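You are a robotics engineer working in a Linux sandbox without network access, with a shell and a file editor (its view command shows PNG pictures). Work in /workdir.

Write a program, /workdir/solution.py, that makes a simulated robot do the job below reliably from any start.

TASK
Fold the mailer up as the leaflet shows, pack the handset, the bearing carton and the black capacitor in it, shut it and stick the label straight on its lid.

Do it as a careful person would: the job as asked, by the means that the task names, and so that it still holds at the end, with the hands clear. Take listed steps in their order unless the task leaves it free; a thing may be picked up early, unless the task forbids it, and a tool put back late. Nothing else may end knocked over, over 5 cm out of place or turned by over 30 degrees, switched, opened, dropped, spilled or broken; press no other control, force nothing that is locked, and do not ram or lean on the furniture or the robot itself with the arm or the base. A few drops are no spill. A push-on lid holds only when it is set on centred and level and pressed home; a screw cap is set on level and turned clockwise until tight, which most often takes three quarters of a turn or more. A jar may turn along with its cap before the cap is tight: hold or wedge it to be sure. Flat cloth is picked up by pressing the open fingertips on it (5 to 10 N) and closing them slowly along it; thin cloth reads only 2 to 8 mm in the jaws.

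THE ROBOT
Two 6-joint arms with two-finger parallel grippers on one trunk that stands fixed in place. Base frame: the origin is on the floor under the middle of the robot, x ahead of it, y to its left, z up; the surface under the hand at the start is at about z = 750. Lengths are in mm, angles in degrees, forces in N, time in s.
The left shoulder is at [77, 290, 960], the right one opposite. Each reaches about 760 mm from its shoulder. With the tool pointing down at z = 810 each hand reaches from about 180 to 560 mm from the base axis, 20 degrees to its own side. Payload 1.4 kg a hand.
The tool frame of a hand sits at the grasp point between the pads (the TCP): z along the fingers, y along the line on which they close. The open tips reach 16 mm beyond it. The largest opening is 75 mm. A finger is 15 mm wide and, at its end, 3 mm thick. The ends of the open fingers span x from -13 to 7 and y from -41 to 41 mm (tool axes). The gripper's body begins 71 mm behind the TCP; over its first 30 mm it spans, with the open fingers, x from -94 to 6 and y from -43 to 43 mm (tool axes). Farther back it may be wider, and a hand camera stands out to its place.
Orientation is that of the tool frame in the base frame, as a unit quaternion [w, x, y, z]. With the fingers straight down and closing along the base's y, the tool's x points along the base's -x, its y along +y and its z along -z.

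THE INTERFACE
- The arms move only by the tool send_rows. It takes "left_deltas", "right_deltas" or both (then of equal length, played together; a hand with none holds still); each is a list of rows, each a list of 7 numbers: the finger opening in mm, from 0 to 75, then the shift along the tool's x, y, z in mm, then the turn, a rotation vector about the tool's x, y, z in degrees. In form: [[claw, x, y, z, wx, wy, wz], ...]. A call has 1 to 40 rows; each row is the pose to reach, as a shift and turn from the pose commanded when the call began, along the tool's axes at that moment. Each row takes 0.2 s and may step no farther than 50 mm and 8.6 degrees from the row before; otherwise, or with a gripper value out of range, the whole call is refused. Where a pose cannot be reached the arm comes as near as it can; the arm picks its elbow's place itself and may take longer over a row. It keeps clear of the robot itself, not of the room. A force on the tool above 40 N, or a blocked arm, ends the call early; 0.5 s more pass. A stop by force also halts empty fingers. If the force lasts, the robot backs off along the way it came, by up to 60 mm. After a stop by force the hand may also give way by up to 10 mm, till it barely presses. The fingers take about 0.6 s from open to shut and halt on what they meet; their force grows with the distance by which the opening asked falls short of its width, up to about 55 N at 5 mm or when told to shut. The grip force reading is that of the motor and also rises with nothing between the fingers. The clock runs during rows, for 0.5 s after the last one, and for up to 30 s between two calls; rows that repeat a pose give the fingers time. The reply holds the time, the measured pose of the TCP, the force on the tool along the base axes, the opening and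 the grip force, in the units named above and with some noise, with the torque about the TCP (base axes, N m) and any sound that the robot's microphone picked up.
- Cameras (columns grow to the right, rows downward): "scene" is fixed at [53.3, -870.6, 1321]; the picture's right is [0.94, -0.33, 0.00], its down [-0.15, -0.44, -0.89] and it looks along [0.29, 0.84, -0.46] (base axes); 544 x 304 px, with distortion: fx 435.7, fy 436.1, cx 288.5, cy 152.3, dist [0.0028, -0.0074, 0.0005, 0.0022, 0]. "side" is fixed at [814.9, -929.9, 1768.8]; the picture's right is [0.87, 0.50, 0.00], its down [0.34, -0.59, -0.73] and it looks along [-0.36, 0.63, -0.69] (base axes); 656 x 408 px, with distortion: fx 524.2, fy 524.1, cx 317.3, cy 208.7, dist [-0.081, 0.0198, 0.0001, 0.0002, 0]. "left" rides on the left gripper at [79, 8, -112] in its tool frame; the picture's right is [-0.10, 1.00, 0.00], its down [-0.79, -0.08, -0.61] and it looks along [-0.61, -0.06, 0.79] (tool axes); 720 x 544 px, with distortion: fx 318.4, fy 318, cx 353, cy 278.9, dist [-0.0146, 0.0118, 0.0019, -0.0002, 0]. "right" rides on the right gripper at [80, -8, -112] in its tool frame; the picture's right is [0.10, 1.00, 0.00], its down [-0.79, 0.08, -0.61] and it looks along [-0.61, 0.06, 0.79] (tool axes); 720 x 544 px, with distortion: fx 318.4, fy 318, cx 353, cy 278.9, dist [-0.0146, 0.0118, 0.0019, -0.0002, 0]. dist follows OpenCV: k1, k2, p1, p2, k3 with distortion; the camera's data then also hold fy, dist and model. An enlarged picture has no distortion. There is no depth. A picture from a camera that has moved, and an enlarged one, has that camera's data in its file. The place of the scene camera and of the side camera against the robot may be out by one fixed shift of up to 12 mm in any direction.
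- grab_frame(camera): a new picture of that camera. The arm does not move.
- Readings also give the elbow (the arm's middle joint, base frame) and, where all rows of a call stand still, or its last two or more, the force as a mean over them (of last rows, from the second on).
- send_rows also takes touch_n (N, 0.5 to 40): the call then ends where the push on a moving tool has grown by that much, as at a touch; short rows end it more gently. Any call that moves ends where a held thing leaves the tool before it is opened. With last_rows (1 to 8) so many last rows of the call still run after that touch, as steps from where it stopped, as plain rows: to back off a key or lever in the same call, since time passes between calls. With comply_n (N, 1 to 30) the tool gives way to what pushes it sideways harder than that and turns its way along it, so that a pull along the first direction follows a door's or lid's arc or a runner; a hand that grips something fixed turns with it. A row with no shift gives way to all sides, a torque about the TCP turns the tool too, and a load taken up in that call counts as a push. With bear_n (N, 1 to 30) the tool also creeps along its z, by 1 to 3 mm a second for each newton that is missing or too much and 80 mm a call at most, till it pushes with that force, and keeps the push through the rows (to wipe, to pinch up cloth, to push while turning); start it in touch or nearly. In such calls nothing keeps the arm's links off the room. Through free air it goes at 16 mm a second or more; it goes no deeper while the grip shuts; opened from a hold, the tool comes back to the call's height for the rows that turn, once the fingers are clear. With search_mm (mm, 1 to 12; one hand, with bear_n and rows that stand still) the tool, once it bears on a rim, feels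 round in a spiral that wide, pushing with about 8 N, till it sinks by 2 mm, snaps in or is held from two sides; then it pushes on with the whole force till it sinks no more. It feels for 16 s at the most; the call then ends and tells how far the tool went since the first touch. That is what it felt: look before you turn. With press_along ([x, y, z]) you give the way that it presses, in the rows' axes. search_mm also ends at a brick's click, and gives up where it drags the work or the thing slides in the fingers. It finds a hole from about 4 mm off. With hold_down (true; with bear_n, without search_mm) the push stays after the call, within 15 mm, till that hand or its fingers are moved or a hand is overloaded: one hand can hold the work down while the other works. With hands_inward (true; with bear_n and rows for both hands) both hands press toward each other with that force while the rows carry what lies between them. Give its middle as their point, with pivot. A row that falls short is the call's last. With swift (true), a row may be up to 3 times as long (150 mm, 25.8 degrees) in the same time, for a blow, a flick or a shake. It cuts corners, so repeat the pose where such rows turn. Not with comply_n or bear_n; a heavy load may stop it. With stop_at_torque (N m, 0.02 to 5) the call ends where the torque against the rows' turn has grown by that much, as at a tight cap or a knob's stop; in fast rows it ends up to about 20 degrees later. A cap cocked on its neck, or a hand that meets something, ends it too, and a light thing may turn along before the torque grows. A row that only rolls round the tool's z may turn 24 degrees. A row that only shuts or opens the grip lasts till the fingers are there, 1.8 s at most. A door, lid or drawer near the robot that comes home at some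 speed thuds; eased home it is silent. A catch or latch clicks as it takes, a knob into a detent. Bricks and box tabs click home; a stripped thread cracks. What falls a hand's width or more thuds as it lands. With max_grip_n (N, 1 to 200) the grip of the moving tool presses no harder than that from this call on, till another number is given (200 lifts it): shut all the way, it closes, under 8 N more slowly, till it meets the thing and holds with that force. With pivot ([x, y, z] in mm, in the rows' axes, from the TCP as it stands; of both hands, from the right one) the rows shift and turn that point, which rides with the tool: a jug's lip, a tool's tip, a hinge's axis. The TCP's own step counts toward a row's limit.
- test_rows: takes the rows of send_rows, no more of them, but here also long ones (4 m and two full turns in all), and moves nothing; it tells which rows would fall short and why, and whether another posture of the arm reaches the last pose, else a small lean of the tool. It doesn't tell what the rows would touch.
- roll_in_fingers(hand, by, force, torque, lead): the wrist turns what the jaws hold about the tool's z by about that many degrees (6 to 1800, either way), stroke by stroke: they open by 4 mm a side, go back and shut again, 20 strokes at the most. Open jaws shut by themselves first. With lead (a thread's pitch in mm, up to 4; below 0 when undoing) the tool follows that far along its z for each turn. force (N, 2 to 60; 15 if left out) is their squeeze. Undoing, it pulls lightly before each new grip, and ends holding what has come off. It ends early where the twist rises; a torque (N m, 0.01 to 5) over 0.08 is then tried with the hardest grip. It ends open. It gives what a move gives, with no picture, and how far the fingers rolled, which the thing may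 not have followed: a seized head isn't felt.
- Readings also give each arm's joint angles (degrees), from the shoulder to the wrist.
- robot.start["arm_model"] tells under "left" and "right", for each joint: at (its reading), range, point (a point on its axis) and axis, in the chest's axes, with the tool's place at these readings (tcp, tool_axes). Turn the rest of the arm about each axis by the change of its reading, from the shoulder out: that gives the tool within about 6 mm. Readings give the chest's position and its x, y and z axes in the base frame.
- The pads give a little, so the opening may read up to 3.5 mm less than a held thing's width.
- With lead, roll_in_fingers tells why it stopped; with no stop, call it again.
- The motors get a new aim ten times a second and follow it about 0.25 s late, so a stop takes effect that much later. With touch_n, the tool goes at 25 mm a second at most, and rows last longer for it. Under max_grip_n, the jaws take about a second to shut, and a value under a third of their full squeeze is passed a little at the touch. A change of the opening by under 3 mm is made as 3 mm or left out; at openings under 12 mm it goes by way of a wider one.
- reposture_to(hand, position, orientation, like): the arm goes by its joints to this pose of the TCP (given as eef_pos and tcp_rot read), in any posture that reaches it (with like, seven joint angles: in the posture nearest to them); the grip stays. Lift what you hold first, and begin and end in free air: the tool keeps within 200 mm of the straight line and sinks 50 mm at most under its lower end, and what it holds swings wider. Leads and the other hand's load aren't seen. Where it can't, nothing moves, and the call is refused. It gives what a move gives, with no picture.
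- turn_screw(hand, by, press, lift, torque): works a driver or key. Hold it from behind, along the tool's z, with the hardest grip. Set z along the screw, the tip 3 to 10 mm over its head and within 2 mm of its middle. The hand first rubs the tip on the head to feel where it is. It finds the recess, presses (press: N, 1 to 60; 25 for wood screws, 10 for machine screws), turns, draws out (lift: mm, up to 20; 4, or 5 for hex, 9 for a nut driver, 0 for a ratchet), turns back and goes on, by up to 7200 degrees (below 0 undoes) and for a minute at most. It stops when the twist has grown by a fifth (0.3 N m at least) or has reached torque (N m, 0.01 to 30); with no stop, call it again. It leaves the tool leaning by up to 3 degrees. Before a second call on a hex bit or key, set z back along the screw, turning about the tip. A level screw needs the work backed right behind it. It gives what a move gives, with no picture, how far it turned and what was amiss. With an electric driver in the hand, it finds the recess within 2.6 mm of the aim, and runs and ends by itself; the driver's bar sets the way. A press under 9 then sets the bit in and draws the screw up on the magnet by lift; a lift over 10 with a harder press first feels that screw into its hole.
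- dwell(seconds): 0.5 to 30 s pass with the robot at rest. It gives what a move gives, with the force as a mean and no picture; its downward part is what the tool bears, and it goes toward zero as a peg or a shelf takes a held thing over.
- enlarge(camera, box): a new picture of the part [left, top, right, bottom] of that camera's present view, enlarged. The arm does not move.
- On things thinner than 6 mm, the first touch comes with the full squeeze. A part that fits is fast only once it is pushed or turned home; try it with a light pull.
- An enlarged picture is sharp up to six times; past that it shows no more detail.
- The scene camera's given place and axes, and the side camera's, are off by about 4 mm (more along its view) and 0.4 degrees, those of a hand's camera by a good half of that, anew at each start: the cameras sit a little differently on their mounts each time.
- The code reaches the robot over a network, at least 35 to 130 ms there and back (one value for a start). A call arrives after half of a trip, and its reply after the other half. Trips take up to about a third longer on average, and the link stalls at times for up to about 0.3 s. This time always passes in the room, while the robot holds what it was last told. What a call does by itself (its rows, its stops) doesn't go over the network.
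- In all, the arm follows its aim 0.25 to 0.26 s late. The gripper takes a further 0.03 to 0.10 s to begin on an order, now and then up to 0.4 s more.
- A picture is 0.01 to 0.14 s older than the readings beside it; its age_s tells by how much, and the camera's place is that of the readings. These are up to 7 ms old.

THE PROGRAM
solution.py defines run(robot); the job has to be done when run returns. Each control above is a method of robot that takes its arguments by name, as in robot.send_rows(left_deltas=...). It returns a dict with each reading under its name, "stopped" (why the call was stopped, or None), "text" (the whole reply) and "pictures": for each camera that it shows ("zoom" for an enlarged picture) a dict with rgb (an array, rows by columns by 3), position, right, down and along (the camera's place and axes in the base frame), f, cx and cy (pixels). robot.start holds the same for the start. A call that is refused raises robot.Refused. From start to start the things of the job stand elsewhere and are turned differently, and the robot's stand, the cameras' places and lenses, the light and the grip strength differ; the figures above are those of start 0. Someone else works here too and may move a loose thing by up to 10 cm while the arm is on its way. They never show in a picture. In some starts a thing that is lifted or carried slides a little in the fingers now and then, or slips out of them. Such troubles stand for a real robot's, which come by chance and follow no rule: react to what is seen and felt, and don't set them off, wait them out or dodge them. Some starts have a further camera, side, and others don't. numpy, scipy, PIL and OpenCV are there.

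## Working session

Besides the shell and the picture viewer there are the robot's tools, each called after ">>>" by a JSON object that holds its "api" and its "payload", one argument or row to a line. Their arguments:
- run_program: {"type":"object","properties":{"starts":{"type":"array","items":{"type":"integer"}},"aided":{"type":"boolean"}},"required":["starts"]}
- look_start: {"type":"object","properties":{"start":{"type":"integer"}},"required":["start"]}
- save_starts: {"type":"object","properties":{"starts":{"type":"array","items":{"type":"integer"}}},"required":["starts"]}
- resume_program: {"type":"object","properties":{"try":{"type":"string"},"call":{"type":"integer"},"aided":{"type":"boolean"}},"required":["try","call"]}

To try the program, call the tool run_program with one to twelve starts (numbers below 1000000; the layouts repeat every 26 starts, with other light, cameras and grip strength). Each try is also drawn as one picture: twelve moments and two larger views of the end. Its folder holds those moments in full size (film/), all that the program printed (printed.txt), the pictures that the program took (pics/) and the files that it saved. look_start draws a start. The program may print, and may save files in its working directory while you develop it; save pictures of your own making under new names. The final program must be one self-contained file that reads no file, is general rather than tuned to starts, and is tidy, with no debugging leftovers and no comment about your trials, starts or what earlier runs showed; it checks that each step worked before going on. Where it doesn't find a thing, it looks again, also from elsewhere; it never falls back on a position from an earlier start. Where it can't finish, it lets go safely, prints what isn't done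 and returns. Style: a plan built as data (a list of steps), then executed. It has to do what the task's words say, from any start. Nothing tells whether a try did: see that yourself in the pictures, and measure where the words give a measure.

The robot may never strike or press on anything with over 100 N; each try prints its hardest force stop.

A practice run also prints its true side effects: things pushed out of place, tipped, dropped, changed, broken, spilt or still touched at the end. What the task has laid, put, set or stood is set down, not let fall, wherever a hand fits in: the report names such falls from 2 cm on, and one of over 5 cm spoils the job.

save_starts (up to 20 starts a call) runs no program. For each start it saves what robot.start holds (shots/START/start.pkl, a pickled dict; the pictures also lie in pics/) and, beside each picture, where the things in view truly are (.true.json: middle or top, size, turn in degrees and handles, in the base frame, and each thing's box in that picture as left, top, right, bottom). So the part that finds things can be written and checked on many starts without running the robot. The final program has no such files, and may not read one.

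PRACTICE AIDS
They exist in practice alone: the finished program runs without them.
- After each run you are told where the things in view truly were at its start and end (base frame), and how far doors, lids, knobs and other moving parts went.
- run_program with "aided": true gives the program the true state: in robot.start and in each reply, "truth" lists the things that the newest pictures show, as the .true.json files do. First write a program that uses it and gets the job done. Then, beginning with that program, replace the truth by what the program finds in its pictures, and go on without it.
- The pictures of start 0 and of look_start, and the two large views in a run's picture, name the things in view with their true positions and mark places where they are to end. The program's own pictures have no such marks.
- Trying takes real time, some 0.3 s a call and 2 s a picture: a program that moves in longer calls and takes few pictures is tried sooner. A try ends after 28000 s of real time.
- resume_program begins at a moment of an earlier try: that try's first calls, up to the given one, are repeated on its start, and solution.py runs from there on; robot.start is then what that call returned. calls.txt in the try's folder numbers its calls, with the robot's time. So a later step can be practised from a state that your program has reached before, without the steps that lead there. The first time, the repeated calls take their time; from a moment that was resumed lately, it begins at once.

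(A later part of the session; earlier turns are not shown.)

```bash
cd /workdir && wc -l sol/*.py && ls runs | tail -5 && ls runs/049_start4 | head -50 && cat exp/e21.py && cat sol/86_label.py
```

```text
   149 sol/10_geometry.py
   196 sol/20_arm.py
   117 sol/30_mailer.py
   326 sol/40_vision.py
   330 sol/50_cell.py
   129 sol/60_survey.py
   224 sol/70_skills.py
   450 sol/80_fold.py
    66 sol/82_pack.py
   125 sol/84_shut.py
    20 sol/86_label.py
    39 sol/90_plan.py
  2171 total
045_start4
046_start4
047_start4
048_start4
049_start4
calls.txt
ck38.pkl
ck39.pkl
film
film.png
log.pkl
pics
printed.txt
solution.py
v0889.pkl
v0890.pkl
v0891.pkl
v0892.pkl
v0895.pkl
v0908.pkl
v0941.pkl
z0906_before.png
z0907_before.png
z0915_around.png
z0916_around.png
z0919_shut.png
z0920_shut.png
z0923_up8.png
z0924_up8.png
z0927_up20.png
z0928_up20.png
z0931_up50.png
z0932_up50.png
z0935_up80.png
z0936_up80.png
z0938_hang.png
z0939_hang.png
z0940_hang.png

def zoom(cell, cam, point, half, name):
    if cam in HANDS: u = View(cell.robot.start['pictures'].get(cam) or cell.robot.pic, cell.arms[cam].camera()).project(np.array([point]))[0]; size=(720,544)
    else: v = View(cell.fixed[cam]); u = v.project(np.array([point]))[0]; size=v.size
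    u = np.clip(u, (half, half*.75), np.subtract(size, (half, half*.75)))
    box = [float(x) for x in (u[0]-half, u[1]-half*.75, u[0]+half, u[1]+half*.75)]
    p = cell.robot.enlarge(camera=cam, box=box)['pictures']['zoom']
    cv2.imwrite('z%04d_%s.png' % (cell.robot.n, name), p['rgb'][:, :, ::-1])
def lab(cell, tag, cams=('left', 'scene')):
    p = cell.arms['right'].tip() + (30, 10, -10)
    for c in cams:
        if c == 'right': cell.view(c)
        else: zoom(cell, c, p, {'left': 150, 'scene': 75, 'side': 60}[c], tag)
    W = cell.to_world
    for t in cell.robot.truth:
        if 'label' in t['name']: print('   ', tag, t['name'], apply(W, t['centre']), t['yaw'] + yaw_of(W), t['tilt'], t['size'], t.get('foot_top_z'))
    a = cell.arms['right']; print('      tip', a.tip(), 'miss', cell.miss('right'), a.force, a.width)
def relook(cell):
    for hand in HANDS: watch(cell, hand)
    cell.look(HANDS, {'front': 2, 'back': 2, 'lid': 3}, (14, 14, 0.3, 0.2, 0.2, 5))
    print(cell.label)
    cell.travel('right', cell.vantage('right', cell.label[:3, 3], 220, heading=0, lean=25))
    print(spot_label(cell, [cell.view('right')]), cell.label[:3, 3], yaw_of(cell.label))
def take(cell):
    poses = plan_labelling(cell)
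    cell.travel('left', cell.vantage('left', cell.label[:3, 3] + (-20, 0, 20), 330, heading=-90, lean=70))
    cell.travel('right', poses[0], 25)
    cell.settle('right')
    lab(cell, 'before', ('left', 'scene', 'right'))
    cell.glide('right', poses[1:2], speed=40); cell.settle('right')
    lab(cell, 'around')
    cell.grip('right', 0, 25, 1.2)
    lab(cell, 'shut')
    for h in (8, 20, 50, 80):
        insist(cell, 'right', raised(poses[1], h), ZERO, 25, wait=0.4)
        lab(cell, 'up%d' % h)
    cell.wait(2); lab(cell, 'hang', ('left', 'scene', 'side', 'right'))
PLAN[37:] = [('relook', relook), ('take', take)]
# ---------------------------------------------------------------------------- the label

LABEL_ON_LID = (173.5, -19)


def label_place(cell):
    """Where the label is to lie, turned as on its feeder."""
    return pose(cell.mailer.point('lid', *LABEL_ON_LID, -CARD / 2), rz(cell.mailer.yaw()))


def plan_labelling(cell):
    """The right hand's poses before, at and above the label's free edge, and above and on the lid."""
    options = [at((-38, y, 0), rz(heading) @ ry(pitch) @ [[0, 0, 1], [flip, 0, 0], [0, flip, 0]])
               for heading in range(0, 91, 15) for pitch in (8, 14, 20) for flip in (1, -1) for y in (0, -15, -30)]
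    place = label_place(cell)
    frames = [cell.label, cell.label, raised(cell.label, 50), raised(place, 62), raised(place, 11)]
    scenes = [cell.obstacles('right', without=('other hand',) + ('label',) * (k > 0)) for k in range(5)]
    penalties = np.array([abs(T[1, 2]) * 10 + abs(apply(T, TIP)[1]) / 5 + abs(T[2, 2] + 0.24) * 30 for T in options])
    return cell.choose('right', options, lambda grip, k: backed(frames[k] @ grip, 35 * (k == 0)), scenes, [25, 25, 0, 0, 10],
                       penalties=penalties)
```

```bash
cd /workdir && cat sol/10_geometry.py sol/20_arm.py sol/30_mailer.py
```

```text
"""Fold the mailer, pack it, shut it and label it.

The arms are first calibrated against the flat blank. Every crease is then folded well past
its place, so that it springs back to where it belongs and no hand has to hold it there.
Lengths are in mm, angles in degrees, forces in N; a pose is a 4 x 4 matrix in the base frame.
"""
import re
from contextlib import suppress
from functools import lru_cache
from itertools import product

import cv2
import numpy as np
from scipy.ndimage import map_coordinates
from scipy.optimize import least_squares
from scipy.spatial import ConvexHull, cKDTree
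from scipy.spatial.transform import Rotation


class Trouble(Exception):
    """A step did not work."""


class Slip(Trouble):
    """A move ended because what was between the fingers gave way or left them."""


# ---------------------------------------------------------------------------- geometry

DOWN = np.diag([-1.0, 1.0, -1.0])
UP = np.array([0.0, 0.0, 1.0])
ZERO = np.zeros(3)
NOTHING = np.zeros((0, 3))


def rx(deg):
    c, s = np.cos(np.radians(deg)), np.sin(np.radians(deg))
    return np.array([[1, 0, 0], [0, c, -s], [0, s, c]])


def ry(deg):
    c, s = np.cos(np.radians(deg)), np.sin(np.radians(deg))
    return np.array([[c, 0, s], [0, 1, 0], [-s, 0, c]])


def rz(deg):
    c, s = np.cos(np.radians(deg)), np.sin(np.radians(deg))
    return np.array([[c, -s, 0], [s, c, 0], [0, 0, 1]])


def turn(vector):
    return cv2.Rodrigues(np.radians(np.asarray(vector, float)))[0]


def turn_vector(matrix):
    return Rotation.from_matrix(matrix).as_rotvec(degrees=True)


def unit(v):
    return np.asarray(v, float) / np.linalg.norm(v)


def wrap(deg, period=360):
    return (deg + period / 2) % period - period / 2


def pose(position=(0, 0, 0), rotation=None):
    T = np.eye(4)
    T[:3, 3] = position
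    if rotation is not None:
        T[:3, :3] = rotation
    return T


def about(point, rotation):
    """The motion that turns about a point."""
    return pose(np.asarray(point, float) - rotation @ point, rotation)


def inv(T):
    return pose(-T[:3, :3].T @ T[:3, 3], T[:3, :3].T)


def apply(T, points):
    return np.asarray(points, float) @ T[:3, :3].T + T[:3, 3]


def yaw_of(T):
    return np.degrees(np.arctan2(T[1, 0], T[0, 0]))


def blend(A, B, t):
    w = turn_vector(A[:3, :3].T @ B[:3, :3])
    return pose(A[:3, 3] + t * (B[:3, 3] - A[:3, 3]), A[:3, :3] @ turn(w * t))


def gap(A, B):
    """Distance and angle between two poses."""
    cosine = (np.trace(A[:3, :3].T @ B[:3, :3]) - 1) / 2
    return np.linalg.norm(B[:3, 3] - A[:3, 3]), np.degrees(np.arccos(np.clip(cosine, -1, 1)))


def aim(heading, lean, spin):
    """Fingers that lean from straight down toward a heading, spun about their own axis."""
    return rz(heading) @ ry(-lean) @ rz(spin) @ DOWN


def corners(xs, ys, zs):
    return np.array(list(product(xs, ys, zs)), float)


def spaced(a, b, step):
    return np.linspace(a, b, int(np.ceil(np.linalg.norm(np.subtract(b, a)) / step)) + 1)


def block_cloud(xs, ys, zs, step):
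    """Points on the faces of a block."""
    points = corners(spaced(*xs, step), spaced(*ys, step), spaced(*zs, step))
    return points[(np.isclose(points, points.min(0)) | np.isclose(points, points.max(0))).any(1)]


def thinned(points, step=6):
    return points[np.unique(points // step @ (1, 1e3, 1e6), return_index=True)[1]]


def inside(outline, points):
    """Which of the 2-d points lie in the polygon."""
    a, b = outline[:, None, :], np.roll(outline, -1, 0)[:, None, :]
    x, y = points[:, 0], points[:, 1]
    dy = b[..., 1] - a[..., 1]
    cross = a[..., 0] + (y - a[..., 1]) * (b[..., 0] - a[..., 0]) / np.where(dy == 0, 1e-9, dy)
    return (((a[..., 1] > y) != (b[..., 1] > y)) & (x < cross)).sum(0) % 2 == 1


def climb(score, start, steps, halvings):
    """Pattern search for the highest score."""
    best, steps = np.array(start, float), np.array(steps, float)
    top = score(best)
    for _ in range(halvings):
        for _ in range(8):
            before = top
            for step in np.vstack([np.diag(steps), -np.diag(steps)]):
                value = score(best + step)
                if value > top:
                    best, top = best + step, value
            if top == before:
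                break
        steps = steps / 2
    return best, top
# ---------------------------------------------------------------------------- the arms' build

HANDS = ('left', 'right')
SIGN = {'left': 1, 'right': -1}
OTHER = {'left': 'right', 'right': 'left'}
JOINT_RANGE = np.array([[-148, 173], [-88, 118], [22, 167], [-88, 88], [2, 178], [-118, 118]], float)
STIFFNESS = np.array([80, 80, 80, 30, 15, 10.0])           # N m per radian
FRICTION = np.array([0.2, 0.75, 0.52, 0.34, 0.34, 0.32])   # degrees by which a joint trails
SAG = np.array([0, 0.04, 0.12, 0.4, 0.3, 0.2])             # degrees per N m that no reading shows
MASSES = ((1.47, (0, 0, 132)), (0.98, (125, 0, 55)), (0.47, (0, 0, -40)), (0.4, (0, 0, -20)), (0.7, (-40, 0, -100)))
TIP = np.array([-1.0, 0.0, 14.0])
WRIST = np.array([-44, 0, -166.3])
FINGER = ((0, 12.6, 3), (40, 43, 8), (53, 53, 13), (71, 99, 21), (87, 99, 25))   # height, width, thickness


def link_frames(hand, q):
    """Frames of the turret, upper arm, forearm, wrist link, roll motor and tool."""
    s = SIGN[hand]
    turret = pose((60, 300 * s, 960), rz(-s * q[0]))
    upper = turret @ pose((20, 0, 0), ry(q[1]))
    fore = upper @ pose((0, 0, 264), ry(q[2] - 90))
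    wrist = fore @ pose((245, 0, 60), ry(q[3] - 90))
    motor = wrist @ pose((0, 0, -74), rx(s * (q[4] - 90)))
    tool = motor @ pose(rotation=rz(s * q[5])) @ pose((-44, 0, -166.3), DOWN)
    return turret, upper, fore, wrist, motor, tool


def forward(hand, q):
    return link_frames(hand, q)[-1]


def inverse(hand, T):
    """Joint angles for a tool pose; the elbow is stretched where the pose is too far away."""
    s = SIGN[hand]
    w = apply(T, WRIST) - (60, 300 * s, 960)
    yaw = np.degrees(np.arctan2(w[1], w[0]))
    M = rz(-yaw) @ T[:3, :3] @ DOWN
    pitch = np.arctan2(M[0, 2], M[2, 2])
    side = np.degrees(np.arcsin(min(1, max(-1, -M[1, 2]))))
    roll = np.degrees(np.arctan2(M[1, 0], M[1, 1]))
    r = np.hypot(w[0], w[1]) - 20 + 74 * np.sin(pitch)
    z = w[2] + 74 * np.cos(pitch)
    fore = np.hypot(245, 60)
    c = min(1, max(-1, (r * r + z * z - 264 ** 2 - fore ** 2) / (2 * 264 * fore)))
    bend = np.arccos(c)
    q2 = np.degrees(np.arctan2(r, z) - np.arctan2(fore * np.sin(bend), 264 + fore * c))
    q3 = np.degrees(bend + np.arctan2(60, 245))
    return np.array([-s * yaw, q2, q3, 180 + np.degrees(pitch) - q2 - q3, 90 + s * side, s * roll])


def within_range(q):
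    return q.clip(JOINT_RANGE[:, 0] + 0.5, JOINT_RANGE[:, 1] - 0.5)


def read_pose(reading, hand):
    w, x, y, z = reading[hand + '_tcp_rot']
    return pose(reading[hand + '_eef_pos'], Rotation.from_quat([x, y, z, w]).as_matrix())


def at(point, rotation, tip=TIP):
    """The tool pose that has the fingertips at a point."""
    return pose(np.asarray(point, float) - rotation @ tip, rotation)


def joint_margin(q):
    return min((q - JOINT_RANGE[:, 0]).min(), (JOINT_RANGE[:, 1] - q).min())


def joint_axes(hand, frames):
    """Direction of, and a point on, each joint's axis."""
    turret, upper, fore, wrist, motor, _ = frames
    s = SIGN[hand]
    axes = [-s * UP, upper[:3, 1], fore[:3, 1], wrist[:3, 1], s * motor[:3, 0], s * motor[:3, 2]]
    return np.array(axes), np.array([F[:3, 3] for F in (turret, upper, fore, wrist, motor, motor)])


def joint_torques(hand, q, force):
    """What each joint must give, in N m, for the fingertips to push with a force."""
    frames = link_frames(hand, q)
    axes, origins = joint_axes(hand, frames)
    return (np.cross(apply(frames[-1], TIP) - origins, force) * axes).sum(1) / 1000


def sag(hand, q):
    """How far the arm's own weight bends each joint."""
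    frames = link_frames(hand, q)
    axes, origins = joint_axes(hand, frames)
    mass = np.array([0] + [m for m, _ in MASSES])
    centres = np.array([(0, 0, 0)] + [apply(F, c) for F, (_, c) in zip(frames[1:], MASSES)])
    arms = np.triu(np.ones((6, 6))) * mass
    levers = arms @ centres - arms.sum(1)[:, None] * origins
    return SAG * 9.81e-3 * (levers[:, 0] * axes[:, 1] - levers[:, 1] * axes[:, 0])


class Shape:
    """A union of convex parts."""

    def __init__(self, parts):
        hulls = [np.unique(ConvexHull(part).equations.round(4), axis=0) for part in parts]
        self.parts = parts
        self.planes = np.vstack(hulls).astype(np.float32)
        self.starts = np.cumsum([0] + [len(hull) for hull in hulls[:-1]])
        self.vertices = np.vstack(parts)
        self.bounds = self.vertices.min(0) - 30, self.vertices.max(0) + 30
        self.cloud = np.unique(np.vstack([
            spaced(part[i], part[j], 14) for part in parts for face in ConvexHull(part).simplices
            for i, j in zip(face, np.roll(face, 1))]) // 9 * 9 + 4.5, axis=0)

    def distances(self, points):
        beyond = self.planes[:, :3] @ points.T.astype(np.float32) + self.planes[:, 3:]
        return np.maximum.reduceat(beyond, self.starts).min(0)


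@lru_cache(maxsize=None)
def hand_shape(opening, load):
    """The gripper with its camera and the corners of what it carries, in the tool frame."""
    parts = [np.array(load)] if load else []
    for s in (1, -1):
        cuts = [corners((5 - width, 5), (s * opening / 2, s * (opening / 2 + thick)), (16 - height,))
                for height, width, thick in FINGER]
        parts += [np.vstack(pair) for pair in zip(cuts, cuts[1:])]
    ring = [rz(a) @ (33, 0, 0) for a in range(0, 360, 45)]
    parts.append(corners((-94, 6), (-46, 46), (-71, -101)))
    parts.append(np.array([p + (-44, 0, z) for p in ring for z in (-101, -196)]))
    parts.append(corners((-15, 70), (-10, 10), (-104, -120)))
    parts.append(corners((62, 99), (-22, 22), (-93, -131)))
    return Shape(parts)


def link_spheres(frames):
    """Centres of spheres of 40 mm radius that cover the wrist and the forearm."""
    fore, wrist, motor = (F[:3, 3] for F in frames[2:5])
    return np.vstack([np.linspace(motor, wrist, 3), np.linspace(wrist, fore, 7)[1:]])


class Arm:
    """One arm: how its readings err, what it was told and where it is."""

    def __init__(self, hand):
        self.hand = hand
        self.errors = np.zeros(17)      # joint zeros, foot shift, foot tilt, camera shift, camera turn
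        self.mount = np.eye(4)
        self.joints = np.zeros(6)
        self.command = np.eye(4)
        self.goal = np.zeros(6)
        self.lead = np.zeros(6)
        self.heading = np.zeros(6)
        self.opening = 75.0
        self.width = 75.0
        self.force = np.zeros(3)
        self.load = ()

    def foot(self):
        tilt = rx(self.errors[9]) @ ry(self.errors[10])
        return pose(self.errors[6:9]) @ about((60, 300 * SIGN[self.hand], 900), tilt)

    def frames(self, q):
        """True link frames at these readings."""
        foot = self.foot()
        return [foot @ F for F in link_frames(self.hand, q + self.errors[:6] + sag(self.hand, q))]

    def tool(self, q=None):
        return self.frames(self.joints if q is None else q)[-1]

    def target(self):
        return self.tool(self.goal)

    def tip(self):
        return apply(self.tool(), TIP)

    def camera(self, q=None):
        return self.tool(q) @ pose(self.errors[11:14]) @ self.mount @ pose(rotation=turn(self.errors[14:17]))

    def readings_for(self, T):
        """The joint readings at which the tool truly has this pose."""
        q = inverse(self.hand, inv(self.foot()) @ T) - self.errors[:6]
        return q - sag(self.hand, q)

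    def lead_for(self, T, force):
        """How far the joints must be sent beyond a pose for the fingertips to push with a force."""
        return np.degrees(joint_torques(self.hand, self.readings_for(T), force) / STIFFNESS)

    def row_to(self, T, opening):
        step = inv(self.command) @ T
        return [float(v) for v in (opening, *step[:3, 3], *turn_vector(step[:3, :3]))]

    def shape(self, opening=None):
        return hand_shape(int(np.ceil((self.opening if opening is None else opening) / 5) * 5), self.load)

    def carries(self, points):
        self.load = tuple(map(tuple, apply(inv(self.target()), points)))

    def cloud(self, q=None, opening=None):
        frames = self.frames(self.joints if q is None else q)
        shell = corners((-23, 23), (-23, 23), (-23, 23))
        return np.vstack([apply(frames[-1], self.shape(opening).cloud)] + [shell + c for c in link_spheres(frames)])
# ---------------------------------------------------------------------------- the mailer's build

BOARD_Z = 762.0
CARD = 1.6
SIDES = {'left': 1, 'right': -1}


def mirrored(points):
    return [(x, -y) for x, y in points[::-1]]


def build_panels():
    """The flat blank, x toward the lid: name -> (parent, point on the crease, fold axis, outline)."""
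    notch = [(-118 + 10.5 * np.sin(a), -10.5 * np.cos(a)) for a in np.linspace(0, np.pi, 7)]
    corner = [(263 + 22 * np.sin(a), 51 + 22 * np.cos(a)) for a in np.linspace(0, np.pi / 2, 5)]
    ear = [(58, 83.3), (58.2, 131), (62.1, 135), (101, 135), (114.8, 110.6), (116.4, 83.3)]
    wing = [(121, 77.5), (121.7, 86.4), (125.6, 96), (131.3, 104.1), (139, 111.8), (152.5, 121.8),
            (166.7, 130.8), (204.8, 130.8), (223.3, 77.5)]
    panels = {
        'floor': (None, (0, 0), (0, 0), [(-56, -86), (-56, 86), (56, 86), (56, -86)]),
        'front': ('floor', (-56, 0), (0, 1), [(-56, 83.3), (-56, -83.3), (-118, -83.3)] + notch + [(-118, 83.3)]),
        'back': ('floor', (56, 0), (0, -1), [(56, -83.3), (56, 83.3), (118, 83.3), (118, -83.3)]),
        'lid': ('back', (118, 0), (0, -1), [(118, -77.5), (118, 77.5), (228.3, 77.5), (228.3, -77.5)]),
        'tuck': ('lid', (228.3, 0), (0, -1), [(228.3, -73), (228.3, 73)] + corner + mirrored(corner)),
    }
    for side, s in SIDES.items():
        for name, parent, crease, outline in (
                ('front ear', 'front', 83.3, [(-x, y) for x, y in ear[::-1]]),
                ('back ear', 'back', 83.3, ear),
                ('outer', 'floor', 86, [(-57, 86), (-57, 147.6), (57, 147.6), (57, 86)]),
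                ('top', side + ' outer', 147.8, [(-53.7, 147.8), (-53.7, 152.6), (53.7, 152.6), (53.7, 147.8)]),
                ('inner', side + ' top', 152.6, [(-53.7, 152.6), (-51, 212.6), (51, 212.6), (53.7, 152.6)]),
                ('wing', 'lid', 77.5, wing)):
            panels[f'{side} {name}'] = (parent, (0, s * crease), (s, 0), outline if s > 0 else mirrored(outline))
    return {name: (parent, np.array([*point, 0.0]), np.array([*axis, 0.0]), np.array(outline, float))
            for name, (parent, point, axis, outline) in panels.items()}


PANELS = build_panels()
OUTLINES = {name: np.c_[panel[3], np.zeros(len(panel[3]))] for name, panel in PANELS.items()}
CREASES = [name for name in PANELS if name != 'floor']


def lineage(name):
    """The creases between the floor and a panel."""
    return [] if name == 'floor' else lineage(PANELS[name][0]) + [name]


@lru_cache(maxsize=None)
def panel_edges(name):
    """Points along a panel's outline and the outward direction at each."""
    outline = PANELS[name][3]
    points, outward = [], []
    for a, b in zip(outline, np.roll(outline, -1, 0)):
        count = int(np.linalg.norm(b - a) / 5)
        if count:
            normal = unit((a[1] - b[1], b[0] - a[0]))
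            if inside(outline, ((a + b) / 2 + 0.3 * normal)[None])[0]:
                normal = -normal
            points += [(*(a + (b - a) * (k + 0.5) / count), 0) for k in range(count)]
            outward += [(*normal, 0)] * count
    return np.array(points), np.array(outward)


@lru_cache(maxsize=None)
def panel_cloud(name):
    outline = PANELS[name][3]
    low, high = outline.min(0), outline.max(0)
    grid = corners(np.arange(low[0] + 6, high[0], 11), np.arange(low[1] + 6, high[1], 11), (0,)).reshape(-1, 3)
    return np.vstack([OUTLINES[name], panel_edges(name)[0], grid[inside(outline, grid)]])


class Mailer:
    """Where the mailer's floor is and how far each crease is folded."""

    def __init__(self, floor, angles=None):
        self.floor = floor
        self.angles = {name: 0.0 for name in CREASES} | (angles or {})
        self.poses = {'floor': floor}
        for name in CREASES:
            parent, point, axis, _ = PANELS[name]
            self.poses[name] = self.poses[parent] @ about(point, turn(axis * self.angles[name]))

    def folded(self, angles):
        return Mailer(self.floor, self.angles | angles)

    def moved(self, motion):
        return Mailer(motion @ self.floor, self.angles)

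    def point(self, panel, x, y, z=0.0):
        """A point given in the coordinates of the flat blank; z is on the inner face."""
        return apply(self.poses[panel], (x, y, z))

    def hinge(self, name):
        _, point, axis, _ = PANELS[name]
        return apply(self.poses[name], point), self.poses[name][:3, :3] @ axis

    def yaw(self):
        return yaw_of(self.floor)

    def cloud(self, without=()):
        clouds = [apply(T, panel_cloud(name)) for name, T in self.poses.items() if name not in without]
        return np.vstack([NOTHING] + clouds)

    def hits(self, eye, points):
        """How far along each sight line, as a share of the way to its point, each panel is met."""
        shares = np.full((len(PANELS), len(points)), np.inf)
        for k, (name, T) in enumerate(self.poses.items()):
            start, ends = apply(inv(T), eye), apply(inv(T), points)
            share = start[2] / (start[2] - ends[:, 2] + 1e-9)
            met = inside(PANELS[name][3], start + share[:, None] * (ends - start)) & (share > 0)
            shares[k, met] = share[met]
        return shares


def lying(x, y, yaw):
    return pose((x, y, BOARD_Z + CARD / 2), rz(yaw))
```

```bash
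cd /workdir && cat sol/40_vision.py sol/60_survey.py
```

```text
# ---------------------------------------------------------------------------- pictures

BOARD_TINT = np.array([-0.29, 0.07])    # log(red / green), log(green / blue)
MAP_X, MAP_Y = (60, 900), (-620, 620)


def camera_pose(picture):
    axes = np.array([picture['right'], picture['down'], picture['along']]).T
    return pose(picture['position'], Rotation.from_matrix(axes).as_matrix())


class View:
    """A picture, its camera, and which pixels show card, board, white, blue and black."""

    def __init__(self, picture, camera=None, doubt=(1.0, 0.2)):
        self.camera = camera_pose(picture) if camera is None else camera
        self.doubt = doubt
        self.focal = np.array([picture['f'], picture.get('fy', picture['f'])])
        self.centre = np.array([picture['cx'], picture['cy']])
        self.lens = picture.get('dist', np.zeros(5))
        self.rgb = cv2.GaussianBlur(picture['rgb'].astype(np.float32), (0, 0), 0.7)
        self.size = np.array(self.rgb.shape[1::-1])
        self.clear = np.ones(self.rgb.shape[:2], np.uint8)
        logs = np.log(self.rgb + 4)
        tint = logs[..., :2] - logs[..., 1:]
        bright = self.rgb[..., 1]
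        green = (tint[..., 0] < -0.18) & (abs(tint[..., 1] - BOARD_TINT[1]) < 0.17) & (bright > 50)
        level = 108.0
        if green.mean() > 0.02:
            tint -= np.median(tint[green], axis=0) - BOARD_TINT
            level = np.median(bright[green])
        a, b = tint[..., 0], tint[..., 1]
        self.card = (a + b > 0.22) & (a > 0) & (bright > 0.4 * level)
        self.board = (a < -0.15) & (abs(b - BOARD_TINT[1]) < 0.2) & (bright > 0.35 * level)
        self.white = (abs(a) < 0.13) & (abs(a + b) < 0.2) & (bright > 1.35 * level)
        self.blue = b < -0.2
        self.thing = ~self.board & ~self.card
        self.dark = (bright < 0.8 * level) & self.thing & ~self.blue

    def project(self, points):
        """Pixels of points in the base frame; far off the picture for what is out of sight."""
        local = apply(inv(self.camera), points)
        x, y = (local[..., :2] / np.maximum(local[..., 2:], 5)).clip(-2, 2).T
        k1, k2, p1, p2 = self.lens[:4]
        r2 = x * x + y * y
        radial = 1 + k1 * r2 + k2 * r2 * r2
        bent = np.array([x * radial + 2 * p1 * x * y + p2 * (r2 + 2 * x * x),
                         y * radial + p1 * (r2 + 2 * y * y) + 2 * p2 * x * y]).T
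        return bent * self.focal + self.centre

    def sample(self, image, pixels):
        return map_coordinates(image, [pixels[..., 1], pixels[..., 0]], order=1, output=np.float32)

    def sees(self, points):
        return self.sample(self.clear, self.project(points)) > 0.99

    def hide(self, solids):
        """Leave out what these convex solids cover."""
        for solid in solids:
            if apply(inv(self.camera), solid)[:, 2].min() > 12:
                hull = cv2.convexHull(self.project(solid).round().astype(np.int32))
                cv2.fillConvexPoly(self.clear, hull, 0)
                cv2.polylines(self.clear, [hull], True, 0, 5)

    def plan(self, image, z, step):
        """An image laid onto a level plane; rows run along x and columns along y."""
        xs, ys = np.arange(*MAP_X, step), np.arange(*MAP_Y, step)
        grid = np.stack([*np.meshgrid(xs, ys, indexing='ij'), np.full((len(xs), len(ys)), z)], -1)
        pixels = self.project(grid.reshape(-1, 3)).reshape(len(xs), len(ys), 2).astype(np.float32)
        return cv2.remap(image.astype(np.float32) * self.clear, pixels, None, cv2.INTER_LINEAR)


def find_blank(views, yaws, step=5):
    """The rough place of the flat blank, from matching its shape to what looks like card."""
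    evidence = sum(v.plan(v.card * 1.0 - v.board, BOARD_Z, step) for v in views).clip(-1, 1)
    half = 330 // step
    best = (-np.inf, None)
    for yaw in yaws:
        shape = np.zeros((2 * half + 1, 2 * half + 1), np.uint8)
        for outline in OUTLINES.values():
            cells = (outline @ rz(yaw).T)[:, 1::-1] / step + half
            cv2.fillPoly(shape, [cells.round().astype(np.int32)], 1)
        template = 2.0 * shape - cv2.dilate(shape, np.ones((9, 9)))
        scores = cv2.filter2D(evidence, -1, template.astype(np.float32), borderType=cv2.BORDER_CONSTANT) / shape.sum()
        i, j = np.unravel_index(scores.argmax(), scores.shape)
        if scores[i, j] > best[0]:
            best = (scores[i, j], lying(MAP_X[0] + i * step, MAP_Y[0] + j * step, yaw))
    return best[1] if best[0] > 0.2 else None


def expected_edges(view, mailer):
    """The mailer's edges that a view should show: points, pixels, outward normals, panel, card behind."""
    eye = view.camera[:3, 3]
    points, beyond, panels = [], [], []
    for k, (name, T) in enumerate(mailer.poses.items()):
        local, outward = panel_edges(name)
        facing = unit(apply(inv(T), eye) - local.mean(0))[2]
        if abs(facing) > 0.1:
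            local = local + UP * np.sign(facing) * CARD / 2
            points.append(apply(T, local))
            beyond.append(apply(T, local + 3.5 * outward))
            panels.append(np.full(len(local), k))
    points, beyond, panels = np.vstack(points), np.vstack(beyond), np.concatenate(panels)
    keep = view.sees(points)
    points, beyond, panels = points[keep], beyond[keep], panels[keep]
    index = np.arange(len(points))
    faces = np.array([T[:3, 2] for T in mailer.poses.values()])
    shares = mailer.hits(eye, points)
    shares[panels, index] = np.inf
    behind = mailer.hits(eye, beyond)
    backed = np.isfinite(behind.min(0))
    alike = abs((faces[behind.argmin(0)] * faces[panels]).sum(1)) > 0.9
    keep = (shares.min(0) > 0.992) & ~(backed & alike)
    pixels = view.project(points)
    along = view.project(points + np.cross(beyond - points, faces[panels]) / 3.5) - pixels
    normals = along[:, ::-1] * (1, -1) / (np.linalg.norm(along, axis=1)[:, None] + 1e-9)
    normals *= np.sign(((view.project(beyond) - pixels) * normals).sum(1))[:, None]
    return [part[keep] for part in (points, pixels, normals, panels, backed)]


def edge_strengths(view, pixels, normals, backed, offsets):
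    """How much each spot along each normal looks like the edge of a panel."""
    spots = pixels[:, None] + offsets[None, :, None] * normals[:, None]
    ahead = normals[:, None] * 0.75
    jump = [view.sample(view.rgb[..., c], spots + ahead) - view.sample(view.rgb[..., c], spots - ahead) for c in range(3)]
    inner = view.sample(view.card, spots - 4 * ahead) > 0.5
    outer = view.sample(view.card, spots + 4 * ahead) > 0.5
    clear = view.sample(view.clear, spots + 4 * ahead) > 0.99
    return np.linalg.norm(jump, axis=0) * (inner & clear & (outer == backed[:, None]))


def fit_mailer(views, mailer, floor_doubt, angle_doubt, radii=(12, 8, 5, 3, 3)):
    """Fit the mailer and the cameras to the edges in the views.

    floor_doubt is (shift x, y, z, turn x, y, z); angle_doubt names the creases that may have moved.
    Returns the mailer, what doubt is left for each of those creases, and the share of edges found.
    """
    names = list(angle_doubt)
    doubt = np.r_[floor_doubt, [angle_doubt[n] for n in names], np.repeat([v.doubt for v in views], 3, axis=1).ravel()]
    moves = np.array([[n in lineage(panel) for n in names] for panel in PANELS], float)
    total = np.zeros(len(doubt))
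    for radius in radii:
        rows, misses, weights = [], [], []
        for k, view in enumerate(views):
            points, pixels, normals, panels, backed = expected_edges(view, mailer)
            offsets = np.arange(-radius, radius + 0.1, 0.5)
            strength = edge_strengths(view, pixels, normals, backed, offsets)
            peak = (np.minimum(strength, 40 + 0.2 * strength) * (1 - 0.4 * (offsets / radius) ** 2)).argmax(1)
            peak = peak.clip(1, len(offsets) - 2)
            before, top, after = (strength[np.arange(len(peak)), peak + d] for d in (-1, 0, 1))
            misses.append(offsets[peak] + (0.25 * (before - after) / np.minimum(before - 2 * top + after, -1e-3)).clip(-0.5, 0.5))
            weights.append((top > 9) * np.where(backed, 0.5, 1.0))
            pull = np.array([((view.project(points + d) - pixels) * normals).sum(1) for d in np.eye(3)]).T
            twist = lambda centre: np.radians(np.cross(points - centre, pull))
            row = np.zeros((len(points), len(doubt)))
            row[:, :6] = np.c_[pull, twist(mailer.floor[:3, 3])]
            for i, name in enumerate(names):
                centre, axis = mailer.hinge(name)
                row[:, 6 + i] = twist(centre) @ axis * moves[panels, i]
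            first = 6 + len(names) + 6 * k
            row[:, first:first + 6] = -np.c_[pull, twist(view.camera[:3, 3])]
            rows.append(row)
        rows, misses, weights = np.vstack(rows), np.concatenate(misses), np.concatenate(weights)
        step = np.zeros(len(doubt))
        for scale in np.geomspace(radius, radius / 5, 6):
            weighted = rows.T * weights / (1 + ((rows @ step - misses) / scale) ** 2) / max(1, radius / 4) ** 2
            certainty = weighted @ rows + np.diag(doubt ** -2.0)
            step = np.linalg.solve(certainty, weighted @ misses - total / doubt ** 2)
        total += step
        mailer = mailer.moved(pose(step[:3]) @ about(mailer.floor[:3, 3], turn(step[3:6])))
        mailer = mailer.folded({n: mailer.angles[n] + d for n, d in zip(names, step[6:])})
        for view, d in zip(views, step[6 + len(names):].reshape(-1, 6)):
            view.camera = pose(d[:3]) @ about(view.camera[:3, 3], turn(d[3:])) @ view.camera
    found = (weights > 0) & (abs(rows @ step - misses) < 1.5)
    left = np.sqrt(np.diag(np.linalg.inv(certainty)))[6:]
    return mailer, dict(zip(names, left)), found.sum() / max(len(found), 100)


def silhouette_score(view, mailer, step=4):
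    """Pixels of card less pixels of other things that the mailer would cover."""
    cover = np.zeros(view.clear[::step, ::step].shape, np.uint8)
    pixels = view.project(np.vstack([apply(T, OUTLINES[name]) for name, T in mailer.poses.items()]))
    ends = np.cumsum([len(outline) for outline in OUTLINES.values()])
    for polygon in np.split((pixels * 8 / step).astype(np.int32), ends[:-1]):
        cv2.fillPoly(cover, [polygon], 1, shift=3)
    card, clear = view.card[::step, ::step], view.clear[::step, ::step]
    size = (np.linalg.norm(view.camera[:3, 3] - mailer.floor[:3, 3]) / view.focal[0]) ** 2
    return size * np.sum((2.0 * card - 1)[(cover & clear) > 0])


def track_mailer(views, mailer, floor_doubt, angle_doubt):
    """Fit the mailer roughly by its silhouette and then finely by its edges."""
    names = list(angle_doubt)
    doubt = np.r_[floor_doubt, [angle_doubt[n] for n in names]]
    loose = np.flatnonzero(doubt > 1)

    def changed(values):
        step = np.zeros(len(doubt))
        step[loose] = values
        moved = mailer.moved(pose(step[:3]) @ about(mailer.floor[:3, 3], turn(step[3:6])))
        return moved.folded({n: mailer.angles[n] + d for n, d in zip(names, step[6:])})

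    def score(values):
        guess = changed(values)
        return sum(silhouette_score(view, guess) for view in views) - 2 * np.sum((values / doubt[loose]) ** 2)

    start = np.zeros(len(loose))
    for k in np.flatnonzero((loose >= 6) & (doubt[loose] >= 10)):
        start = max((start + share * doubt[loose[k]] * np.eye(len(loose))[k] for share in np.arange(-5, 2.1, 0.5)), key=score)
    rough = changed(climb(score, start, doubt[loose], 3)[0])
    return fit_mailer(views, rough, floor_doubt, angle_doubt)


def fingertip_shift(views, arm):
    """How far the camera sits from its nominal mount, by where it shows the open fingertips."""
    view = views[0]
    brightest = np.max([v.rgb[..., 1] for v in views], axis=0)
    tips = np.array([(5, -arm.width / 2 - 1.9, 16), (5, arm.width / 2 + 1.9, 16)])
    expect = lambda shift: view.project(apply(view.camera @ inv(pose(shift) @ arm.mount), tips))
    seen = []
    for u, v in expect(np.zeros(3)).round().astype(int):
        window = brightest[v - 25:v + 25, u - 25:u + 25]
        ground = np.median(window[:8])
        dark = ((ground - window) / (ground - 40)).clip(0, 1)
        dark[dark < 0.25] = 0
        widths = dark.sum(1)
        row = np.argmax(widths > 2.5)
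        if ground < 130 or row == 0:
            return None
        below = dark[row + 1:row + 4].sum(0)
        seen.append((u - 25 + below @ np.arange(50) / below.sum(),
                     v - 25 + row - (widths[row] - 2.5) / (widths[row] - widths[row - 1])))
    fit = least_squares(lambda shift: (expect(shift) - seen).ravel(), np.zeros(3))
    return fit.x if abs(fit.fun).max() < 1.2 and abs(fit.x).max() < 9 else None


ARM_DOUBT = np.array([1, 1, 1, 3, 3, 3, 10, 10, 10, 0.7, 0.7, 2.5, 2.5, 2.5, 0.25, 0.25, 0.25])


def calibrate(arms, sightings, shifts, blank):
    """Fit the arms' errors and the blank's place to where the hand cameras saw themselves."""
    sightings = [(arms[hand], q, sag(hand, q), seen) for hand, q, seen in sightings]

    def misfit(x):
        floor = lying(*x[:3])
        out = [x[3:] / np.tile(ARM_DOUBT, 2)]
        for arm, errors in zip(arms.values(), x[3:].reshape(2, -1)):
            arm.errors = errors
            if shifts.get(arm.hand) is not None:
                out.append((errors[11:14] - shifts[arm.hand]) / 0.4)
        for arm, q, bend, seen in sightings:
            e = arm.errors
            camera = arm.foot() @ forward(arm.hand, q + e[:6] + bend) @ pose(e[11:14]) @ arm.mount
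            off = inv(camera @ pose(rotation=turn(e[14:]))) @ floor @ seen
            out += [off[:3, 3] / 0.8, np.degrees((off - off.T)[[2, 0, 1], [1, 2, 0]]) / 2 / 0.15]
        return np.concatenate(out)

    start = np.r_[blank[:2, 3], yaw_of(blank), arms['left'].errors, arms['right'].errors]
    x = least_squares(misfit, start, loss='soft_l1', f_scale=2, max_nfev=25).x
    return lying(*x[:3]), np.median(abs(misfit(x)[34:]))


ITEMS = {'handset': ((88, 36, 17), 'white'), 'bearing carton': ((44, 44, 17), 'blue'),
         'black capacitor': ((55, 30, 18), 'dark')}
LABEL, LABEL_Z = 100.0, BOARD_Z + 75
FEEDER = ((-27, 93), (-59, 59), (-75, -0.5))    # as seen from the label's middle
BOARD_DEPTH = 440


def solid_of(size, T):
    """The corners of a block that stands on this pose."""
    return apply(T, corners((-size[0] / 2, size[0] / 2), (-size[1] / 2, size[1] / 2), (0, size[2])))


def match_block(views, colour, size, T):
    """How well the outline of a block parts its colour from the rest, from 0 to 1."""
    scores = []
    for view in views:
        hull = cv2.convexHull(view.project(solid_of(size, T)).astype(np.float32))[:, 0]
        sides = np.roll(hull, -1, 0) - hull
        lengths = np.linalg.norm(sides, axis=1) + 1e-6
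        outward = sides[:, ::-1] * (1, -1) / lengths[:, None]
        spots = hull[:, None, None] + np.linspace(0.1, 0.9, 9)[:, None, None] * sides[:, None, None]
        across = np.array([0.7, 1.5, 3, 5])[:, None] * outward[:, None, None]
        image = getattr(view, colour)
        clear = view.sample(view.clear, spots + across) * view.sample(view.clear, spots - across)
        contrast = (view.sample(image, spots - across) - view.sample(image, spots + across)) * clear
        scores.append([(contrast.mean((1, 2)) @ lengths) / lengths.sum(), (clear.mean((1, 2)) @ lengths) / lengths.sum()])
    contrast, seen = np.sum(scores, axis=0)
    return contrast / max(seen, 0.8)


def find_block(views, colour, size, z, allowed, step=2):
    """The pose of a block of one colour that stands at height z, and how well it matches."""
    outline = 'thing' if size[2] else colour
    seen = np.maximum(sum(v.plan(v.clear, z + 0.7 * size[2], step) for v in views), 1)
    shape, tone = (sum(v.plan(getattr(v, kind), z + 0.7 * size[2], step) for v in views) / seen for kind in (outline, colour))
    mask = cv2.morphologyEx((shape > 0.6).astype(np.uint8), cv2.MORPH_OPEN, np.ones((2, 2)))
    best = (None, 0.0)
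    for image in (mask, cv2.morphologyEx((tone > 0.4).astype(np.uint8), cv2.MORPH_CLOSE, np.ones((5, 5)))):
        for contour in cv2.findContours(image, cv2.RETR_EXTERNAL, cv2.CHAIN_APPROX_SIMPLE)[0]:
            (column, row), _, _ = cv2.minAreaRect(contour)
            x, y = MAP_X[0] + row * step, MAP_Y[0] + column * step
            if not (0.4 < cv2.contourArea(contour) * step ** 2 / (size[0] * size[1]) < 2.5 and allowed(x, y)):
                continue
            if tone[cv2.drawContours(np.zeros_like(image), [contour], 0, 1, -1) > 0].mean() > 0.3:
                place = lambda p: pose((p[0], p[1], z), rz(p[2]))
                score = lambda p: match_block(views, outline, size, place(p))
                found, value = climb(score, max(((x, y, yaw) for yaw in range(-90, 90, 10)), key=score), (4, 4, 6), 5)
                if value > best[1]:
                    best = (place(found), value)
    return best


def find_board_edge(views, y):
    """The x of the board's near edge around y."""
    found = []
    for view in views:
        board, clear = view.plan(view.board, BOARD_Z, 1.5), view.plan(view.clear & ~view.card, BOARD_Z, 1.5)
        columns = slice(int((y - 300 - MAP_Y[0]) / 1.5), int((y + 300 - MAP_Y[0]) / 1.5))
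        board, clear = board[:, columns], clear[:, columns]
        rise = cv2.filter2D(board, -1, np.r_[-np.ones(6), 0, np.ones(6)][:, None]) / 6
        rise *= cv2.erode(clear, np.ones((13, 1))) > 0.99
        rise *= np.cumsum(board, axis=0) < 8
        found += [row for row, value in zip(rise.argmax(0), rise.max(0)) if value > 0.8]
    return MAP_X[0] + 1.5 * (np.median(found) + 0.5) if len(found) > 40 else None
# ---------------------------------------------------------------------------- getting to know the place

STATIONS = 7


def park(cell, hand):
    """Take a hand out of the way, to its own side."""
    s = SIGN[hand]
    cell.travel(hand, at((330, 400 * s, 950), aim(0, 10, 0)))


def find_mailer(cell):
    """Find the flat blank roughly, in the first pictures or else from above the board."""
    views = [View(picture) for picture in cell.robot.start['pictures'].values()]
    cell.mailer = Mailer(lying(450, 0, 0))
    for hand in (*HANDS, None):
        floor = find_blank(views, range(-180, 180, 4))
        if floor is not None:
            cell.mailer = Mailer(floor)
            return
        if hand:
            cell.travel(hand, cell.vantage(hand, np.array([450, 150 * SIGN[hand], BOARD_Z]), 330))
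            views = [cell.view(hand)]
    raise Trouble('the blank is not to be seen')


def calibration_poses(cell, hand):
    """Poses that show the blank from as many different postures as can be."""
    arm, points = cell.arms[hand], cell.obstacles(hand)
    random = np.random.default_rng(1)
    options = []
    for _ in range(3000):
        R = aim(random.uniform(-180, 180), random.uniform(0, 50), random.uniform(-180, 180))
        target = cell.mailer.point('floor', *random.uniform((-20, -70), (130, 70)))
        q = arm.readings_for(at(target - random.uniform(270, 340) * R @ SIGHT, R, arm.mount[:3, 3]))
        if (R @ SIGHT)[2] < -0.72 and joint_margin(q) > 8 and cell.room(hand, q, points) > 25:
            options.append(q)
            if len(options) == 90:
                break
    chosen = [arm.goal]
    while options and len(chosen) <= STATIONS:
        novelty = [min(np.linalg.norm((q - p) * (1, 1, 1, 1, 1, 0.5)) for p in chosen) for q in options]
        chosen.append(options.pop(np.argmax(novelty)))
    return [arm.tool(q) for q in sorted(chosen[1:], key=lambda q: q[5])]


def calibrate_arms(cell):
    """Learn each arm's errors from how its camera sees the flat blank."""
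    sightings, shifts = [], {}
    for hand in ('right', 'left'):
        park(cell, hand)
    for hand, arm in cell.arms.items():
        views = []
        for T in calibration_poses(cell, hand):
            cell.travel(hand, T, 75)
            view = cell.view(hand)
            view.doubt = (25, 5)
            views.append(view)
            floor = find_blank([view], cell.mailer.yaw() + np.arange(-12, 13, 3))
            if floor is not None:
                seen, _, share = fit_mailer([view], Mailer(floor), np.full(6, 1e-3), {}, (30, 20, 12, 8, 5, 3, 3))
                if share > 0.6:
                    sightings.append((hand, arm.joints, inv(seen.floor) @ view.camera))
        if sum(sighting[0] == hand for sighting in sightings) < 4:
            raise Trouble(f'the {hand} camera sees too little of the blank')
        shifts[hand] = fingertip_shift(views, arm)
        park(cell, hand)
    floor, misfit = calibrate(cell.arms, sightings, shifts, cell.mailer.floor)
    if misfit > 1.5:
        raise Trouble('the pictures of the blank do not agree')
    cell.mailer = Mailer(floor)
    for camera in cell.fixed:
        view = cell.view(camera)
        given, view.doubt = view.camera, (14, 0.6)
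        if fit_mailer([view], cell.mailer, np.full(6, 1e-3), {}, (45, 30, 20, 12, 8, 5, 3, 3))[2] > 0.6:
            cell.corrections[camera] = view.camera @ inv(given)


def views_from_above(cell, hand, spots):
    """One more picture each time, from above the next spot."""
    views = []
    for x, y in spots:
        with suppress(Trouble):
            cell.travel(hand, cell.vantage(hand, np.array([x, y, BOARD_Z]), 310, heading=0, lean=15))
            views.append(cell.view(hand))
            yield views


def on_board(cell):
    return lambda x, y: cell.edge - 10 < x < cell.edge + BOARD_DEPTH


def spot_item(cell, name, views, allowed, z=BOARD_Z):
    size, colour = ITEMS[name]
    T, match = find_block(views, colour, size, z, allowed)
    if match > 0.4:
        cell.items[name] = T
    return match > 0.4


def find_items(cell):
    """Find the board's near edge and the three items."""
    x, y = cell.mailer.point('back', 83, 0)[:2]
    for views in views_from_above(cell, 'left', np.add((x, y), [(-120, 300), (-20, 380), (-20, 200), (-150, 450), (-150, 100)])):
        cell.edge = cell.edge or find_board_edge(views, y + 150)
        if cell.edge and len(views) > 1 and all([spot_item(cell, name, views, on_board(cell)) for name in ITEMS]):
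            return park(cell, 'left')
    raise Trouble('not all items are to be seen')


def spot_label(cell, views):
    label, match = find_block(views, 'white', (LABEL, LABEL, 0), LABEL_Z, on_board(cell))
    if match > 0.4:
        cell.label = pose(label[:3, 3], rz(wrap(yaw_of(label), 90)))
    return match > 0.4


def find_label(cell):
    x, y = cell.mailer.point('back', 83, 0)[:2]
    for views in views_from_above(cell, 'right', np.add((x, y), [(-60, -320), (-130, -250), (-100, -420), (0, -200)])):
        if len(views) > 1 and spot_label(cell, views):
            cell.unseen = NOTHING
            return park(cell, 'right')
    raise Trouble('the label is not to be seen')


def survey(cell):
    find_items(cell)
    find_label(cell)
```

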